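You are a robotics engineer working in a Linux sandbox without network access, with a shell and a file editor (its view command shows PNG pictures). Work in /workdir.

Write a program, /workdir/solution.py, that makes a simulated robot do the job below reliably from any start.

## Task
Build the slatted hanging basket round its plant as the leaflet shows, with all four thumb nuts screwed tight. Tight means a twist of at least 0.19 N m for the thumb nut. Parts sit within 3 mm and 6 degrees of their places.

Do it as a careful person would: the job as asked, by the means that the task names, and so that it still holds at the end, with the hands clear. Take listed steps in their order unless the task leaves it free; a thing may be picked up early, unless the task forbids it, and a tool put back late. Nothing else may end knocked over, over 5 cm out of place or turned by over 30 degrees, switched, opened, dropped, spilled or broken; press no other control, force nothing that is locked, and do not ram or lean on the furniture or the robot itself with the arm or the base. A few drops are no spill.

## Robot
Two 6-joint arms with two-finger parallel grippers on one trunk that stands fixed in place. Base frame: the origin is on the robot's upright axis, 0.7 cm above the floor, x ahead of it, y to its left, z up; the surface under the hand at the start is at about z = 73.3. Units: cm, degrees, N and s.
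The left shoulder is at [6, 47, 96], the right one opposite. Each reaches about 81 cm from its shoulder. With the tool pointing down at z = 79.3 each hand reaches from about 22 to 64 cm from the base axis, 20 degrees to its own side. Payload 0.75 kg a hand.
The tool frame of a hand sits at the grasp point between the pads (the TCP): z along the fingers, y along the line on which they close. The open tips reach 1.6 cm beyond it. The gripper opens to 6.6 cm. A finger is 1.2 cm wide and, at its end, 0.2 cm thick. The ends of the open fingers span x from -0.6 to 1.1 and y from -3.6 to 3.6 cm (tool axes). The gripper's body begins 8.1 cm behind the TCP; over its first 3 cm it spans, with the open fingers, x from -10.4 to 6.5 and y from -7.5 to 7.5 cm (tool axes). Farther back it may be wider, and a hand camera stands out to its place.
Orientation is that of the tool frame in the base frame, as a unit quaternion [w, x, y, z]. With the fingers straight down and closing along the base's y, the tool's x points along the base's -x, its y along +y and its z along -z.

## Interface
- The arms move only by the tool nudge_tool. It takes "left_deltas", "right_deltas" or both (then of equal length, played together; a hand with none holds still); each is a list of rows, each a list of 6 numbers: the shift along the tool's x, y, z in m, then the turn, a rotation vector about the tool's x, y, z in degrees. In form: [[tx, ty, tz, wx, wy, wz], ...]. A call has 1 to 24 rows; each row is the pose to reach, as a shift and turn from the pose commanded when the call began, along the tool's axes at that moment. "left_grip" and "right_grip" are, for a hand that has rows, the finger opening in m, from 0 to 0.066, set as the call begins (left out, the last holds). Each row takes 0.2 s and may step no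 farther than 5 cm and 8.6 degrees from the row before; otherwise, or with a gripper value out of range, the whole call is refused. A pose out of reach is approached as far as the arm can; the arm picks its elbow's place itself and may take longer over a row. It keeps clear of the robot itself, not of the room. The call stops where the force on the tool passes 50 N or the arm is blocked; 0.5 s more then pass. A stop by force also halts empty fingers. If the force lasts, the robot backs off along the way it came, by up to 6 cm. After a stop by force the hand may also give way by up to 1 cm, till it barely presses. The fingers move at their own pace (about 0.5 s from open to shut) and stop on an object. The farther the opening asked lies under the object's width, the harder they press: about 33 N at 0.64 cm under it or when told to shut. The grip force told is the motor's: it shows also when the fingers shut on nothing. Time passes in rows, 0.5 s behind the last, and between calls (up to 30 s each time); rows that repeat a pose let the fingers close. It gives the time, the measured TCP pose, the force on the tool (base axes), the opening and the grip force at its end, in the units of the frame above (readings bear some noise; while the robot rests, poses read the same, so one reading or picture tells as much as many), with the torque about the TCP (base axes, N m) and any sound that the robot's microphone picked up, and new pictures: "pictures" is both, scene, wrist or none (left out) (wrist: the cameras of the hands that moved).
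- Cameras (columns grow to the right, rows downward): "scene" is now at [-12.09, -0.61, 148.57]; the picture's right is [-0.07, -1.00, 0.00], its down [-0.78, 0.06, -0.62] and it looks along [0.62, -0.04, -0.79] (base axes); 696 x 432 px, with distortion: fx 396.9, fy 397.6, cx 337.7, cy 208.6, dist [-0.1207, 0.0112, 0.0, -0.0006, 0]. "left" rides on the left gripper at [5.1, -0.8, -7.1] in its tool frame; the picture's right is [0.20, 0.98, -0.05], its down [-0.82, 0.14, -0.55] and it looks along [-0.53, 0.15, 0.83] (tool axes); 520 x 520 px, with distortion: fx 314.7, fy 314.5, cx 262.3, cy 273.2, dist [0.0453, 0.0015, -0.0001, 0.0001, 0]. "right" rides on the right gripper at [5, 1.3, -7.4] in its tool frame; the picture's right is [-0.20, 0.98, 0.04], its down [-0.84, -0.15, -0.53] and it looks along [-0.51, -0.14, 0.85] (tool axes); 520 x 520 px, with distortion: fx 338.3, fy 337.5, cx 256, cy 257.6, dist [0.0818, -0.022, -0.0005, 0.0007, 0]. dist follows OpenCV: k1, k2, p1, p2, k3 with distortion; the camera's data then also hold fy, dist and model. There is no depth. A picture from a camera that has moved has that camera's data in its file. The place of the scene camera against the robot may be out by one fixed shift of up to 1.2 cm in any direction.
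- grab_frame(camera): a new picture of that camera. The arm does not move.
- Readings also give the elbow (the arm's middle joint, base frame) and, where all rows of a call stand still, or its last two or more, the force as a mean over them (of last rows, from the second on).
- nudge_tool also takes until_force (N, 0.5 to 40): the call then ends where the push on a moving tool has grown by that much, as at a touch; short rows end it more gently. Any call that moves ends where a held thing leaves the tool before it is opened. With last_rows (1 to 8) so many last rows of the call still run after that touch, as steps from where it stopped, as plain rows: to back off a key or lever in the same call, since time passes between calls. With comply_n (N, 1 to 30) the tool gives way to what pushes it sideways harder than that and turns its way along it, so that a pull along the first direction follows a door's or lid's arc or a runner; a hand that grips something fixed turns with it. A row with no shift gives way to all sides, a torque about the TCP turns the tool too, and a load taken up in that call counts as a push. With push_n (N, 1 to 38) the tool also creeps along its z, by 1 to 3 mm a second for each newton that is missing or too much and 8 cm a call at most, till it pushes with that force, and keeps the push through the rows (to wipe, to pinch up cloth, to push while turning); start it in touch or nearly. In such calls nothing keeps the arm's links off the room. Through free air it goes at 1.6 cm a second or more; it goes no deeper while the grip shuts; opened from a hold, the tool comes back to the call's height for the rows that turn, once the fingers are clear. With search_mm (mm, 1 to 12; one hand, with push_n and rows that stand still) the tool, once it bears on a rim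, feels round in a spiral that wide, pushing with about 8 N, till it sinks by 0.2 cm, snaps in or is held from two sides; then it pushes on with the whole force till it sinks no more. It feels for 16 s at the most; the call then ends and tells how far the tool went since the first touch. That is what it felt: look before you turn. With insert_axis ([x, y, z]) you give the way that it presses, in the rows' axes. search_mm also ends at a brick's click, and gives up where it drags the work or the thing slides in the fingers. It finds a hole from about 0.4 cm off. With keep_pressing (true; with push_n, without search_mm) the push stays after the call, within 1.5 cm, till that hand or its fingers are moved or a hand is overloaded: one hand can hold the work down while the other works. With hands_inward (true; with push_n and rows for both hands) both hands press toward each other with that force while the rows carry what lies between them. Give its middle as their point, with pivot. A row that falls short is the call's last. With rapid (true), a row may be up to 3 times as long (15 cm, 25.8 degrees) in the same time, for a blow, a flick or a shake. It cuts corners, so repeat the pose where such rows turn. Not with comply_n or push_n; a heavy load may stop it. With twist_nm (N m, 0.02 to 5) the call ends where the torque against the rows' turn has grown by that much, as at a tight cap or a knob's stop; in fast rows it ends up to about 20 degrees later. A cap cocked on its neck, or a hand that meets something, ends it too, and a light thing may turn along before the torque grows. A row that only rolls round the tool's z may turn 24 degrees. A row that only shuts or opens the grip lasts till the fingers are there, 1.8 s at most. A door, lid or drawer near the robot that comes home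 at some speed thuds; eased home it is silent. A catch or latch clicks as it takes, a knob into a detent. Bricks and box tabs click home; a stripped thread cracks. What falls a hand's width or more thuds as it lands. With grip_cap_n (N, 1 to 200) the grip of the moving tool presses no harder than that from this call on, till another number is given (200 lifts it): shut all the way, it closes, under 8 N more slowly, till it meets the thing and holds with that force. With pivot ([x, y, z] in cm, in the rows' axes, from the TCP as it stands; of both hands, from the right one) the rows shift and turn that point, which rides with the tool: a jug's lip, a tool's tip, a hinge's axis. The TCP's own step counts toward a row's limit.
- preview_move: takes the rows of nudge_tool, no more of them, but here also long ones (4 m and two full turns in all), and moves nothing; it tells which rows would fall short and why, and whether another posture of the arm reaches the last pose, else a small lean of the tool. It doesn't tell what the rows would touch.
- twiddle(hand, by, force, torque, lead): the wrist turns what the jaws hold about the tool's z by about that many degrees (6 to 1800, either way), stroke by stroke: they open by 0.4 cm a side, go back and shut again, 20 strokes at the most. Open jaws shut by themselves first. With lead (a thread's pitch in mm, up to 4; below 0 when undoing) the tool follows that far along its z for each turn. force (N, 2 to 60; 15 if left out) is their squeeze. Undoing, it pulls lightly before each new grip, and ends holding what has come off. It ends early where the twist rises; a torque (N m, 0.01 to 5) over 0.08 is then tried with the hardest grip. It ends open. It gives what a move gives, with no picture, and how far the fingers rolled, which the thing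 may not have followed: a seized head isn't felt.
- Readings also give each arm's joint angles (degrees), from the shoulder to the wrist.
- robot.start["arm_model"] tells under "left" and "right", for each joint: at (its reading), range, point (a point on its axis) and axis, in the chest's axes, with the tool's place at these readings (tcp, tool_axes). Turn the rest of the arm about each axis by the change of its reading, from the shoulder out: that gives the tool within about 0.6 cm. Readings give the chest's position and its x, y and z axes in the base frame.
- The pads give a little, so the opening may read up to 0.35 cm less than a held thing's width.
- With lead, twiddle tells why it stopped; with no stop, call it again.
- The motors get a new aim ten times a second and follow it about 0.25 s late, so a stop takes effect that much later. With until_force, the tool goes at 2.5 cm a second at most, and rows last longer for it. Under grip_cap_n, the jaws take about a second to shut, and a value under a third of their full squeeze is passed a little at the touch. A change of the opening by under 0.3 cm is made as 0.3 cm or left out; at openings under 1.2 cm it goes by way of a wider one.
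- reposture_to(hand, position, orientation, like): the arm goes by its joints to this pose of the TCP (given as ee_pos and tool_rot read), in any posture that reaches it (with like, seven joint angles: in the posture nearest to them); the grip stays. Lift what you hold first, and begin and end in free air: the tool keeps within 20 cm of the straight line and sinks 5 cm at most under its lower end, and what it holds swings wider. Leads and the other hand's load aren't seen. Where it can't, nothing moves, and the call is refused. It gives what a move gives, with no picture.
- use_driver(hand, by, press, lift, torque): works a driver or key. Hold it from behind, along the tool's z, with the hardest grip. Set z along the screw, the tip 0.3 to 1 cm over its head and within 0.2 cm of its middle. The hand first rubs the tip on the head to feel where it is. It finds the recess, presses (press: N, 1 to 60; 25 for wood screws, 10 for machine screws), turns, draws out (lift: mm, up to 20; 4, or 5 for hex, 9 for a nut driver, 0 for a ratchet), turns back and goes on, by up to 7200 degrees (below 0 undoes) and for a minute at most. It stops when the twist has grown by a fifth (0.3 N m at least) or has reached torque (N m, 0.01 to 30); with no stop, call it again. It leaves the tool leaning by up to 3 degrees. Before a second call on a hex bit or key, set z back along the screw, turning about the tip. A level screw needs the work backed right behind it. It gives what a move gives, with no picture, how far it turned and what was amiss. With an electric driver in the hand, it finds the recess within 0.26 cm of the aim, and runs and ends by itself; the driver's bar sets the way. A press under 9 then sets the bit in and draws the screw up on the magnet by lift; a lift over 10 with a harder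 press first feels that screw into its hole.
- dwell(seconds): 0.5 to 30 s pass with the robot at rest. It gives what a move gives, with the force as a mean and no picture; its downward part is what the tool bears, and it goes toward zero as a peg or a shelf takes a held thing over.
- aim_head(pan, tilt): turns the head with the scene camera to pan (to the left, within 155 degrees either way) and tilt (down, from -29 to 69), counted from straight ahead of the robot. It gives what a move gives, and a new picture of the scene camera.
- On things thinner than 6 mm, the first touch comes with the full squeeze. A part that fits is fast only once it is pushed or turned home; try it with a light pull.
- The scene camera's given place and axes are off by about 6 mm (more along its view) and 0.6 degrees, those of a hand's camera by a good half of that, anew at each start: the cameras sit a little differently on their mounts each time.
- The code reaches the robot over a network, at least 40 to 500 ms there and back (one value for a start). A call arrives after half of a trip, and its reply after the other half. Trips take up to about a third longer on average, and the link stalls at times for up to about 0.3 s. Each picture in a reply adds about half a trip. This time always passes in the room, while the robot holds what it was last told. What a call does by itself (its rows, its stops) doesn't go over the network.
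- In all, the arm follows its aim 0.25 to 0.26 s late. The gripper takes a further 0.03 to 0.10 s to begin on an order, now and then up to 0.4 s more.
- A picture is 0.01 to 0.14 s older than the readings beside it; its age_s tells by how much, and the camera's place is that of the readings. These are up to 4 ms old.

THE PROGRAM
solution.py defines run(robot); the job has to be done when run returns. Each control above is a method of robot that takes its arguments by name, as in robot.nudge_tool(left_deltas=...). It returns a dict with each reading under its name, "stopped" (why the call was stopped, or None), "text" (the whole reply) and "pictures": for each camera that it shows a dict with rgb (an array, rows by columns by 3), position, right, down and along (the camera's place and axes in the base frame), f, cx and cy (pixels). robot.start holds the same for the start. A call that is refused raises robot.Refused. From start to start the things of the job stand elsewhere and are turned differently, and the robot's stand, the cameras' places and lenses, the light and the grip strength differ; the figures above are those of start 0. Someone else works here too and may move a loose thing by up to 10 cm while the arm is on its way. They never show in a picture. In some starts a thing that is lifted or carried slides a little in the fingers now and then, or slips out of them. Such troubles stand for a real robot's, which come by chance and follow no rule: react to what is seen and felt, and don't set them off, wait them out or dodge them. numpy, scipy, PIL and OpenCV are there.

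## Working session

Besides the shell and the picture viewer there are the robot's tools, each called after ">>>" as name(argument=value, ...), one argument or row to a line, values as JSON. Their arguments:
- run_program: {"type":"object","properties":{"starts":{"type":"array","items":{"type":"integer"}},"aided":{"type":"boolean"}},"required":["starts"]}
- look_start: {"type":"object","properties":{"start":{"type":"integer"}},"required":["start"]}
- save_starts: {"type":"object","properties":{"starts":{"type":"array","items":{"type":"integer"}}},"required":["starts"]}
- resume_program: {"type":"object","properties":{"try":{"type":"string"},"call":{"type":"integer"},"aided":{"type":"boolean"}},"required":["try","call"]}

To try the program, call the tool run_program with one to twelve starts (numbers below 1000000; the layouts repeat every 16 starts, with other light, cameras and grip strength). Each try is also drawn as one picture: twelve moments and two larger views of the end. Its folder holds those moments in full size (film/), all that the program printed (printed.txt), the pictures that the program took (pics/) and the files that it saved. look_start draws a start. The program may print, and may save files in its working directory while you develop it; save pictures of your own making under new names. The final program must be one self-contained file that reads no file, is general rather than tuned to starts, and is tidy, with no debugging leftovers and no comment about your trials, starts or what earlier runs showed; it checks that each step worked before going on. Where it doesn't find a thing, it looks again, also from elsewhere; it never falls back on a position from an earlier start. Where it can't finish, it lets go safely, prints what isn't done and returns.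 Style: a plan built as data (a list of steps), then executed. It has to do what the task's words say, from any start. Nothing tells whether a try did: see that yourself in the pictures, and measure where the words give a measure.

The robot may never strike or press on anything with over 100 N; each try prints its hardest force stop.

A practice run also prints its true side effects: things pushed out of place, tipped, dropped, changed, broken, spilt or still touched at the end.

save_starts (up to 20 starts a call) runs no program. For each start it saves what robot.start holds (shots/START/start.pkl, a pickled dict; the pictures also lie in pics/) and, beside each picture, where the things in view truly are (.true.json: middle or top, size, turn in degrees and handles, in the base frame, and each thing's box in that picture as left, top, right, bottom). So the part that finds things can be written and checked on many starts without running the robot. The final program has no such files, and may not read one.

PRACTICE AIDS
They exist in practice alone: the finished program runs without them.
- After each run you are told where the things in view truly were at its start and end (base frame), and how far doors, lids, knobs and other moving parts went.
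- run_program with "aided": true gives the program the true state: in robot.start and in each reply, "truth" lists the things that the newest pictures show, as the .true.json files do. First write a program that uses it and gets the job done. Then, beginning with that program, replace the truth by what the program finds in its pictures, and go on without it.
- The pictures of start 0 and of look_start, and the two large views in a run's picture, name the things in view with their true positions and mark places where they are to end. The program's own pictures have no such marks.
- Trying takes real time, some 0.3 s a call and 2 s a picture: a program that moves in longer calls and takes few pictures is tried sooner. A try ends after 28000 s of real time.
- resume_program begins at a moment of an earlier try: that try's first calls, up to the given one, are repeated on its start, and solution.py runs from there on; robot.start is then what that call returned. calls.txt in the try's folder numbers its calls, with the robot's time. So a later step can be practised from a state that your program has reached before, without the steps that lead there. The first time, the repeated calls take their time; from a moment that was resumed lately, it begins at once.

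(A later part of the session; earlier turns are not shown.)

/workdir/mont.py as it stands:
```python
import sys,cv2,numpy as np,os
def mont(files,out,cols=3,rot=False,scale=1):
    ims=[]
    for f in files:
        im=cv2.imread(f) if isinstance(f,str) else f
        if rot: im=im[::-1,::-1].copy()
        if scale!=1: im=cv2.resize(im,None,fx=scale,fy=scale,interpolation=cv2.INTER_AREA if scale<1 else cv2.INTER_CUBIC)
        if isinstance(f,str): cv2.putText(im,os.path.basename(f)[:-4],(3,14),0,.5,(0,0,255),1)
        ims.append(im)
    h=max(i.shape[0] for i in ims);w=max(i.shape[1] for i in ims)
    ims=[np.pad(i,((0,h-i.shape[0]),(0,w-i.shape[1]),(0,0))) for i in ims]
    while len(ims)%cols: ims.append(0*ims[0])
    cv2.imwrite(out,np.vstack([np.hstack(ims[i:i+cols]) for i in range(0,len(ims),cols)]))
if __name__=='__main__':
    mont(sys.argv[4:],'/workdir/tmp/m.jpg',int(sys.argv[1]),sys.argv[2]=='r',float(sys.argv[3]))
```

>>> run_program(
  starts=[19,5,22,30],
  aided=true,
)

```text
start 19: the program ran to its end; ended at 110 s after 39 calls; force stops 0; side effects: none; picture: runs/013_start19/film.png
truly, at the start (base frame, cm): slatted basket floor middle [45.7, -27.6, 80.4], turned -92.0 degrees; potted calibrachoa middle [62.1, -19.3, 81.8], turned -120.0 degrees; brown slat middle [55.0, -46.7, 74.4], turned -161.0 degrees; brown slat middle [56.0, -71.1, 74.4], turned 1.0 degrees; brown slat middle [45.3, -16.2, 74.4], turned -173.0 degrees; brown slat middle [36.8, -45.1, 74.4], turned -2.0 degrees; white slat middle [41.7, -4.6, 74.4], turned 176.0 degrees; white slat middle [46.7, -10.4, 74.4], turned 9.0 degrees; white slat middle [35.9, 15.0, 74.4], turned 31.0 degrees; white slat middle [36.5, -40.6, 74.4], turned 1.0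 degrees; brown slat middle [60.9, 6.4, 74.4], turned -89.0 degrees; brown slat middle [36.4, -57.8, 74.4], turned -8.0 degrees; brown slat middle [50.0, 5.8, 74.4], turned 158.0 degrees; brown slat middle [33.6, -67.1, 74.4], turned -43.0 degrees; hanger strap middle [60.5, -8.9, 76.0], turned 53.0 degrees; hanger strap middle [54.1, -61.0, 76.0], turned -151.0 degrees
truly, at the end (base frame, cm): slatted basket floor middle [45.7, -27.6, 80.4], turned -92.0 degrees; potted calibrachoa middle [62.1, -19.3, 81.8], turned -120.0 degrees; brown slat middle [55.0, -46.7, 74.4], turned -161.0 degrees; brown slat middle [56.0, -71.1, 74.4], turned 1.0 degrees; brown slat middle [45.3, -16.2, 74.4], turned -173.0 degrees; brown slat middle [36.8, -45.1, 74.4], turned -2.0 degrees; white slat middle [41.7, -4.6, 74.4], turned 176.0 degrees; white slat middle [46.7, -10.4, 74.4], turned 9.0 degrees; white slat middle [35.9, 15.0, 74.4], turned 31.0 degrees; white slat middle [36.5, -40.6, 74.4], turned 1.0 degrees; brown slat middle [60.9, 6.4, 74.4], turned -89.0 degrees; brown slat middle [36.4, -57.8, 74.4], turned -8.0 degrees; brown slat middle [50.0, 5.8, 74.4], turned 158.0 degrees; brown slat middle [33.6, -67.1, 74.4], turned -43.0 degrees; hanger strap middle [60.5, -8.9, 76.0], turned 53.0 degrees; hanger strap middle [54.1, -61.0, 76.0], turned -151.0 degrees
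ENDED at 1 39 Setback("a strap doesn't look as expected")

start 5: the program ran to its end; ended at 388 s after 172 calls; force stops 0; side effects: sb slat is still touched; sb slat does not stay where it was left; sb slat does not stay where it was left; sb slat does not stay where it was left; sb plant does not stay where it was left; sb slat does not stay where it was left; picture: runs/013_start5/film.png
truly, at the start (base frame, cm): slatted basket floor middle [40.8, -22.9, 80.3], turned -87.0 degrees; potted calibrachoa middle [28.2, -18.9, 81.7], turned -79.0 degrees; brown slat middle [36.3, -51.3, 74.1], turned -173.0 degrees; brown slat middle [56.5, -21.2, 74.1], turned -101.0 degrees; brown slat middle [35.0, 5.7, 74.1], turned 4.0 degrees; brown slat middle [32.4, -38.4, 74.1], turned 25.0 degrees; white slat middle [33.5, 1.2, 74.1], turned 175.0 degrees; white slat middle [29.3, -70.5, 74.1], turned -171.0 degrees; white slat middle [47.6, 22.6, 74.1], turned 174.0 degrees; white slat middle [38.3, -60.3, 74.1], turned 16.0 degrees; brown slat middle [36.1, 11.8, 74.1], turned -7.0 degrees; brown slat middle [34.2, -45.3, 74.1], turned -166.0 degrees; brown slat middle [43.6, 15.3, 74.1], turned 164.0 degrees; brown slat middle [33.9, -5.5, 74.1], turned 180.0 degrees; hanger strap middle [52.7, 2.7, 75.7], turned 93.0 degrees; hanger strap middle [55.3, -45.1, 75.7], turned -56.0 degrees
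truly, at the end (base frame, cm): slatted basket floor middle [40.8, -22.9, 80.4], turned -86.0 degrees; potted calibrachoa middle [40.9, -22.9, 84.6], turned -55.0 degrees; brown slat middle [36.3, -51.3, 74.1], turned -173.0 degrees; brown slat middle [56.5, -21.2, 74.1], turned -101.0 degrees; brown slat middle [35.0, -23.4, 77.0], turned 93.0 degrees; brown slat middle [41.2, -28.8, 78.7], turned -177.0 degrees; white slat middle [33.5, 1.2, 74.1], turned 175.0 degrees; white slat middle [29.3, -70.5, 74.1], turned -171.0 degrees; white slat middle [47.6, 22.6, 74.1], turned 174.0 degrees; white slat middle [38.3, -60.3, 74.1], turned 16.0 degrees; brown slat middle [36.1, 11.8, 74.1], turned -7.0 degrees; brown slat middle [40.6, -16.8, 87.6], turned -178.0 degrees; brown slat middle [43.6, 15.3, 74.1], turned 164.0 degrees; brown slat middle [46.7, -22.7, 77.0], turned 94.0 degrees; hanger strap middle [52.7, 2.7, 75.7], turned 93.0 degrees; hanger strap middle [55.3, -45.1, 75.7], turned -56.0 degrees
ENDED at 6 172 Setback('a brown slat missed a rod')

start 22: the program ran to its end; ended at 540 s after 271 calls; force stops 0; side effects: none; picture: runs/013_start22/film.png
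truly, at the start (base frame, cm): slatted basket floor middle [40.8, -17.4, 79.8], turned -61.0 degrees; potted calibrachoa middle [54.8, -24.5, 81.1], turned 48.0 degrees; brown slat middle [36.8, -3.2, 73.9], turned -158.0 degrees; brown slat middle [41.1, -58.3, 73.9], turned 178.0 degrees; brown slat middle [52.7, -13.0, 73.9], turned -87.0 degrees; brown slat middle [35.2, 16.3, 73.9], turned -20.0 degrees; white slat middle [29.1, 1.7, 73.9], turned -2.0 degrees; white slat middle [60.4, -47.0, 73.9], turned -155.0 degrees; white slat middle [25.1, -57.3, 73.9], turned -95.0 degrees; white slat middle [26.9, -16.5, 73.9], turned -88.0 degrees; brown slat middle [29.5, -33.0, 73.9], turned 29.0 degrees; brown slat middle [30.5, -45.1, 73.9], turned -3.0 degrees; brown slat middle [38.7, 7.5, 73.9], turned 168.0 degrees; brown slat middle [50.8, 20.7, 73.9], turned 33.0 degrees; hanger strap middle [57.8, 3.8, 75.4], turned -88.0 degrees; hanger strap middle [53.4, -37.4, 75.4], turned 136.0 degrees
truly, at the end (base frame, cm): slatted basket floor middle [40.6, -17.5, 79.8], turned -62.0 degrees; potted calibrachoa middle [40.6, -17.4, 83.8], turned 136.0 degrees; brown slat middle [35.6, -20.1, 76.5], turned 118.0 degrees; brown slat middle [41.1, -58.3, 73.9], turned 178.0 degrees; brown slat middle [45.6, -14.8, 76.5], turned -61.0 degrees; brown slat middle [35.2, 16.3, 73.9], turned -20.0 degrees; white slat middle [29.1, 1.7, 73.9], turned -2.0 degrees; white slat middle [45.5, -14.8, 79.5], turned -62.0 degrees; white slat middle [35.5, -20.2, 79.5], turned -62.0 degrees; white slat middle [26.9, -16.5, 73.9], turned -88.0 degrees; brown slat middle [37.9, -12.5, 78.0], turned 28.0 degrees; brown slat middle [43.2, -22.4, 78.0], turned -151.0 degrees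; brown slat middle [38.7, 7.5, 73.9], turned 168.0 degrees; brown slat middle [50.8, 20.7, 73.9], turned 33.0 degrees; hanger strap middle [57.8, 3.8, 75.4], turned -88.0 degrees; thumb nut middle [24.7, 26.7, 73.8], turned 109.0 degrees
ENDED at 9 271 Setback("a white slat isn't where it was")

start 30: the program ran to its end; ended at 124 s after 40 calls; force stops 0; side effects: none; picture: runs/013_start30/film.png
truly, at the start (base frame, cm): slatted basket floor middle [48.8, -37.5, 81.6], turned -101.0 degrees; potted calibrachoa middle [35.8, -28.3, 83.1], turned 166.0 degrees; brown slat middle [37.0, -64.6, 75.5], turned -176.0 degrees; brown slat middle [35.3, -47.4, 75.5], turned -6.0 degrees; brown slat middle [40.9, -9.0, 75.5], turned -6.0 degrees; brown slat middle [47.2, -22.8, 75.5], turned 4.0 degrees; white slat middle [52.7, -53.3, 75.5], turned 52.0 degrees; white slat middle [36.6, -53.7, 75.5], turned 171.0 degrees; white slat middle [52.6, -11.7, 75.5], turned -104.0 degrees; white slat middle [38.7, -15.0, 75.5], turned 164.0 degrees; brown slat middle [40.9, -1.8, 75.5], turned -12.0 degrees; brown slat middle [52.7, -80.1, 75.5], turned 138.0 degrees; brown slat middle [57.6, 8.4, 75.5], turned -12.0 degrees; brown slat middle [32.4, -86.2, 75.5], turned -104.0 degrees; hanger strap middle [63.1, -16.4, 77.1], turned -129.0 degrees; hanger strap middle [30.3, -36.8, 77.1], turned 90.0 degrees
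truly, at the end (base frame, cm): slatted basket floor middle [48.8, -37.5, 81.6], turned -101.0 degrees; potted calibrachoa middle [35.8, -28.3, 83.1], turned 166.0 degrees; brown slat middle [35.3, -47.4, 75.5], turned -6.0 degrees; brown slat middle [40.9, -9.0, 75.5], turned -6.0 degrees; brown slat middle [47.2, -22.8, 75.5], turned 4.0 degrees; white slat middle [52.7, -53.3, 75.5], turned 52.0 degrees; white slat middle [36.6, -53.7, 75.5], turned 171.0 degrees; white slat middle [52.6, -11.7, 75.5], turned -104.0 degrees; white slat middle [38.7, -15.0, 75.5], turned 164.0 degrees; brown slat middle [40.9, -1.8, 75.5], turned -12.0 degrees; brown slat middle [52.7, -80.1, 75.5], turned 138.0 degrees; brown slat middle [57.6, 8.4, 75.5], turned -12.0 degrees; brown slat middle [32.4, -86.2, 75.5], turned -104.0 degrees; hanger strap middle [63.1, -16.4, 77.1], turned -129.0 degrees; hanger strap middle [30.3, -36.8, 77.1], turned 90.0 degrees; thumb nut middle [50.2, 16.3, 75.5], turned -99.0 degrees
ENDED at 1 40 Setback("a nut doesn't look as expected")
```

```bash
cd /workdir; for s in 19 5 22 30; do grep '^\[' runs/013_start$s/log.txt | sed -n '/STEP 2/,$p' | tail -42; echo; done
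```

```text
[109] look brown share 0.81 [ 0.09  0.04 -0.02] [-0.13  0.02  0.58] z 73.44
[110] look brown share 0.85 [ 0.01  0.01 -0.04] [-0.02 -0.02  0.01] z 73.4
[112] at grasp [ 0.08 -0.02  0.01] [-1.5 -0.6  0.7]
[113] gap 1.65 1.77
[118] lower 0.0 [-0.07  0.09 -0.03] [-3.7  2.7  1.5]
[119] lower -0.25 [-0.01  0.05 -0.22] [-3.8  2.1  2.3]
[120] lower -0.5 [ 0.14 -0.07 -0.26] [0.7 0.3 7.7]
[121] lower -0.75 [ 0.14 -0.07 -0.26] [-0.3 -0.7  9.5]
[123] TAKE brown [ 43.4  -70.63  73.46] 2.06 0.0 drop 0.7
[124] look brown share 0.83 [-0.06 -0.07 -0.1 ] [-0.11 -0.08 -0.3 ] z 73.36
[125] look brown share 0.83 [ 0.06  0.   -0.15] [ 0.01 -0.13  0.04] z 73.21
[127] at grasp [-0.02  0.1   0.07] [-3.4  3.1  1.4]
[128] gap 1.65 1.77
[129] hold brown share 0.81 [ 0.04 -0.09 -0.01] [ 0.18  0.09 -0.43]
[132] hold brown share 0.75 [-0.01 -0.03 -0.03] [ 0.09  0.38 -0.21]
[132] rods [0, 3] [-0.2  -0.06 -0.35] [-0.16  0.16 -0.22]
[133] settled True [0.03 0.01 0.11 0.03 0.   0.06]
[134] depth 0.3 [ 0.02  0.05 -0.03  0.03  0.01 -0.05] [ 1.4 -0.3  1.9]
[135] depth 0.9 [-0.02 -0.03 -0.08 -0.03 -0.   -0.06] [-0.3 -0.1  2.1]
[135] hold brown share 0.79 [-0.04 -0.01 -0.05] [-0.2   1.3  -0.11]
[136] down 0.7 [-0.15  0.07 -0.1  -0.15  0.06 -0.11] [ 0.6 -0.1  1. ]
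[139] seat brown share 0.81 [ 0.08 -0.09  0.25] [-0.01  0.26 -0.03]
[139] === STEP 6 thread a brown slat of layer 2 on the rods t 321.9 real 251
[139] MOVE right brown [ 34.2  -45.4   73.46] to [ 43.2  -70.6   73.46] 45.0 0.0
[141] look brown share 0.82 [-0.26 -0.09 -0.05] [-0.15  0.03 -1.1 ] z 73.41
[142] look brown share 0.81 [ 0.01 -0.    0.02] [-0.05  0.01 -0.03] z 73.43
[148] at grasp [-0.08 -0.02 -0.09] [ 1.9 -0.3 -3.1]
[149] gap 1.65 1.77
[153] lower 0.0 [ 0.12  0.06 -0.05] [ 0.9 -0.1  1.9]
[154] lower -0.25 [ 0.13  0.05 -0.17] [ 1.8 -0.2  2.9]
[155] lower -0.5 [ 0.13  0.05 -0.17] [-2.5  3.1  5.9]
[157] TAKE brown [ 43.29 -70.61  73.46] 2.06 0.53 drop 0.7
[158] look brown share 0.82 [-0.03 -0.07 -0.13] [-0.02 -0.13 -0.36] z 73.33
[159] look brown share 0.86 [ 0.1  -0.01 -0.11] [ 0.02 -0.19  0.02] z 73.22
[163] at grasp [0.05 0.01 0.06] [-0.7  0.8 -0.9]
[164] gap 1.65 1.77
[165] hold brown share 0.91 [0.05 0.03 0.31] [ 0.36 -2.87  1.11]
[168] hold brown share 0.84 [-0.03 -0.04 -0.04] [ 0.08  0.48 -0.53]
[168] rods [1, 2] [ 0.05 -0.21  0.31] [-0.04  0.21 -0.67]
[170] settled True [ 0.02 -0.    0.04  0.02 -0.02  0.06]
[171] depth 0.3 [0.04 0.07 0.37 0.04 0.07 0.44] [-6.1 -0.8 16.3]
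[172] depth 0.9 [0.06 0.38 0.93 0.05 0.48 1.13] [-8.9 -2.9 22.5]

[208] gap 1.6 1.7
[209] hold brown share 0.84 [-0.01 -0.03 -0.1 ] [0.61 1.39 0.07]
[212] hold brown share 0.85 [-0.02  0.01  0.04] [ 0.15 -0.26  0.03]
[212] rods [1, 2] [ 0.01 -0.02 -0.05] [ 0.04 -0.03 -0.2 ]
[217] settled True [ 0.01  0.   -0.06  0.02 -0.   -0.06]
[218] depth 0.3 [ 0.03  0.01 -0.11  0.04 -0.   -0.16] [ 0.6 -0.2  1.5]
[219] depth 0.9 [-0.02 -0.02 -0.03 -0.04  0.02 -0.04] [0.6 1.  2.1]
[219] hold brown share 0.86 [0.   0.   0.02] [ 0.09 -0.23 -0.05]
[220] down 0.7 [ 0.02 -0.   -0.07  0.02  0.   -0.05] [0.4 0.1 1.5]
[223] seat brown share 0.86 [-0.05 -0.04  0.  ] [-0.1  -0.07  0.02]
[223] === STEP 7 thread a white slat of layer 3 on the rods t 446.5 real 336
[223] TAKE white [ 60.6  -46.9   72.95] 1.45 0.0 drop 0.7
[225] look white share 0.82 [ 0.04  0.03 -0.15] [ 0.01  0.03 -1.42] z 72.79
[226] look white share 0.86 [-0.01 -0.01  0.02] [-0.04  0.06 -0.04] z 72.82
[231] at grasp [ 0.04 -0.06  0.05] [ 2.8 -0.3 -0.6]
[232] gap 1.6 1.7
[233] hold white share 0.84 [-0.   -0.01 -0.07] [0.3  0.97 0.22]
[236] hold white share 0.9 [-0.01 -0.02 -0.04] [ 0.15  0.29 -0.22]
[236] rods [1, 2, 3] [-0.08  0.02  0.03] [ 0.01 -0.01  0.23]
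[242] settled True [-0.02  0.02  0.04 -0.02  0.02  0.09]
[243] depth 0.3 [-0.06 -0.04  0.02 -0.04 -0.03 -0.01] [ 1.2 -0.1  2.6]
[244] depth 0.9 [-0.12 -0.06 -0.06 -0.08 -0.04 -0.08] [ 0.9 -0.4  2.2]
[244] hold white share 0.86 [-0.01 -0.01 -0.01] [ 0.24  0.18 -0.17]
[245] down 0.7 [-0.15 -0.03 -0.19 -0.13 -0.01 -0.19] [ 0.7 -0.2  1.3]
[248] seat white share 0.88 [-0.02  0.29  0.04] [-0.05  0.21  0.09]
[248] === STEP 8 thread a white slat of layer 3 on the rods t 491.5 real 369
[248] TAKE white [ 25.2  -57.4   72.95] 2.73 0.53 drop 0.7
[250] look white share 0.86 [ 0.23 -0.13  0.02] [-0.15 -0.08  1.13] z 72.96
[251] look white share 0.87 [-0.03  0.    0.02] [-0.06  0.02 -0.05] z 72.98
[253] at grasp [-0.04 -0.02 -0.03] [ 0.  -1.5  1.5]
[254] gap 1.6 1.7
[255] hold white share 0.82 [-0.05 -0.   -0.01] [0.32 0.58 0.34]
[258] hold white share 0.75 [-0.02  0.02  0.08] [ 0.13 -0.5   0.15]
[258] rods [1, 3, 2] [-0.27 -0.02 -0.25] [ 0.21 -0.12  0.49]
[264] settled True [ 0.02 -0.02  0.1  -0.01 -0.03  0.09]
[265] depth 0.3 [-0.1   0.03 -0.03 -0.05  0.06  0.02] [2.2 1.3 1.8]
[266] depth 0.9 [-0.03  0.02  0.04 -0.05  0.01  0.07] [-3.8 -1.3  1.4]
[266] hold white share 0.82 [0.02 0.01 0.04] [ 0.15 -0.49  0.07]
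[267] down 0.7 [-0.29  0.01 -0.01 -0.3   0.01 -0.01] [ 1.  -1.   0.9]
[270] seat white share 0.88 [0.04 0.27 0.28] [ 0.02  0.39 -0.38]
[270] === STEP 9 thread a white slat of layer 4 on the rods t 536.0 real 406
[270] MOVE right white [ 27.   -16.3   72.95] to [ 50.4  -47.2   72.95] 105.0 1.23
```

```bash
cd /workdir; for s in 19 30; do grep '^\[' runs/013_start$s/log.txt | tail -2; done; for s in 5 22; do grep '^\[' runs/013_start$s/log.txt | sed -n '/STEP 2/,/STEP 3/p'; grep rods runs/013_start$s/log.txt | grep -v STEP; done; R=runs/013_start; python mont.py 4 n 0.9 $(ls ${R}19/d/* | tail -1) $(ls ${R}30/d/* | tail -1) $(ls ${R}22/pics/*right.png | tail -1) ${R}22/d/0270_seat.jpg ${R}5/d/0132_rods?.jpg ${R}5/d/0168_rods?.jpg ${R}22/d/0212_rods?.jpg ${R}22/d/0258_rods?.jpg
```

```text
[37] MOVE right strap [ 53.7  -24.7   73.37] to [ 43.2  -70.6   73.37] 90.0 0.33
[39] look strap share 0.28 [ 0.04 -0.5  -0.08] [ 0.06 -0.02 -4.88] z 73.29
[39] look nut share 0.86 [ 0.61 -0.45  0.13] [0. 0. 0.] z 74.73
[40] look nut share 0.34 [ 0.03 -0.03 -0.03] [0. 0. 0.] z 74.71
[41] === STEP 2 stand the plant in its ring t 126.6 real 107
[41] TAKE plant [ 28.   -19.05  73.46] 1.4 1.4 drop 0
[42] look plant share 0.6 [-0.03  0.2   0.09] [-0.13  0.04 -0.  ] z 73.55
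[43] look plant share 0.63 [ 0.05 -0.31  0.1 ] [-0.14 -0.17  0.  ] z 73.65
[46] at grasp [0.13 0.01 0.02] [-1.6 -1.5  1.6]
[47] gap 5.42 5.52
[48] hold plant share 0.59 [0.08 0.24 0.07] [ 0.58 -0.3  -0.01]
[50] hold plant share 0.67 [-0.01 -0.02 -0.01] [-0.2   0.07 -0.06]
[50] floor floor share 1.0 [ 0.02  0.1  -0.06] [ 0.02 -0.04  0.07]
[62] lower 0.0 [-0.    0.02  0.2 ] [-4.5 -0.6  5.1]
[63] lower -0.25 [-0.    0.02  0.19] [-6.4 -2.6  8.2]
[66] seat plant share 0.72 [-0.03  0.06  0.18] [-0.09  0.2   0.01]
[66] === STEP 3 thread a brown slat of layer 1 on the rods t 171.4 real 139
[41] rods [1, 2, 2, 0, 1, 2, 0, 2, 3] [ 0.03 -0.07  0.04] [-0.36 -0.16  0.03]
[75] rods [1, 2, 3] [-0.02 -0.21 -0.08] [-0.59 -0.03  0.02]
[97] rods [2, 3] [ 0.09 -0.05  0.  ] [0.02 0.02 0.24]
[132] rods [0, 3] [-0.2  -0.06 -0.35] [-0.16  0.16 -0.22]
[168] rods [1, 2] [ 0.05 -0.21  0.31] [-0.04  0.21 -0.67]
[62] === STEP 2 stand the plant in its ring t 161.6 real 133
[62] TAKE plant [ 54.94 -24.4   73.06] 1.4 1.4 drop 0
[63] look plant share 0.85 [ 0.06  0.1  -0.04] [-0.55  0.2   0.  ] z 73.02
[64] look plant share 0.71 [ 0.04  0.04 -0.02] [ 0.07  0.24 -0.  ] z 73.0
[67] at grasp [-0.02  0.04  0.02] [-3.5 -1.7  2.2]
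[68] gap 5.19 5.3
[69] hold plant share 0.68 [-0.03  0.01  0.06] [-0.17  0.89  0.07]
[72] hold plant share 0.65 [-0.01 -0.01 -0.04] [-0.36  0.49  0.08]
[72] floor floor share 0.97 [ 0.01  0.06 -0.1 ] [-0.03 -0.01  0.14]
[83] lower 0.0 [-0.04  0.09  0.19] [-3.8 -2.   2.7]
[84] lower -0.25 [0.04 0.07 0.19] [-1.3 -1.1 10.3]
[87] seat plant share 0.67 [-0.07  0.07  0.21] [-0.13  1.28 -0.03]
[87] === STEP 3 thread a brown slat of layer 1 on the rods t 204.2 real 164
[62] rods [1, 2, 0, 1, 2, 3, 0, 1, 2, 3, 0, 2, 3] [ 0.05 -0.01 -0.02] [-0.1   0.1  -0.05]
[99] rods [1, 3] [-0.04 -0.05  0.06] [ 0.1   0.06 -0.  ]
[122] rods [0, 1, 3] [0.27 0.01 0.06] [-0.    0.06 -0.3 ]
[167] rods [1, 2] [ 0.07  0.07 -0.01] [-0.01  0.02 -0.37]
[212] rods [1, 2] [ 0.01 -0.02 -0.05] [ 0.04 -0.03 -0.2 ]
[236] rods [1, 2, 3] [-0.08  0.02  0.03] [ 0.01 -0.01  0.23]
[258] rods [1, 3, 2] [-0.27 -0.02 -0.25] [ 0.21 -0.12  0.49]
```

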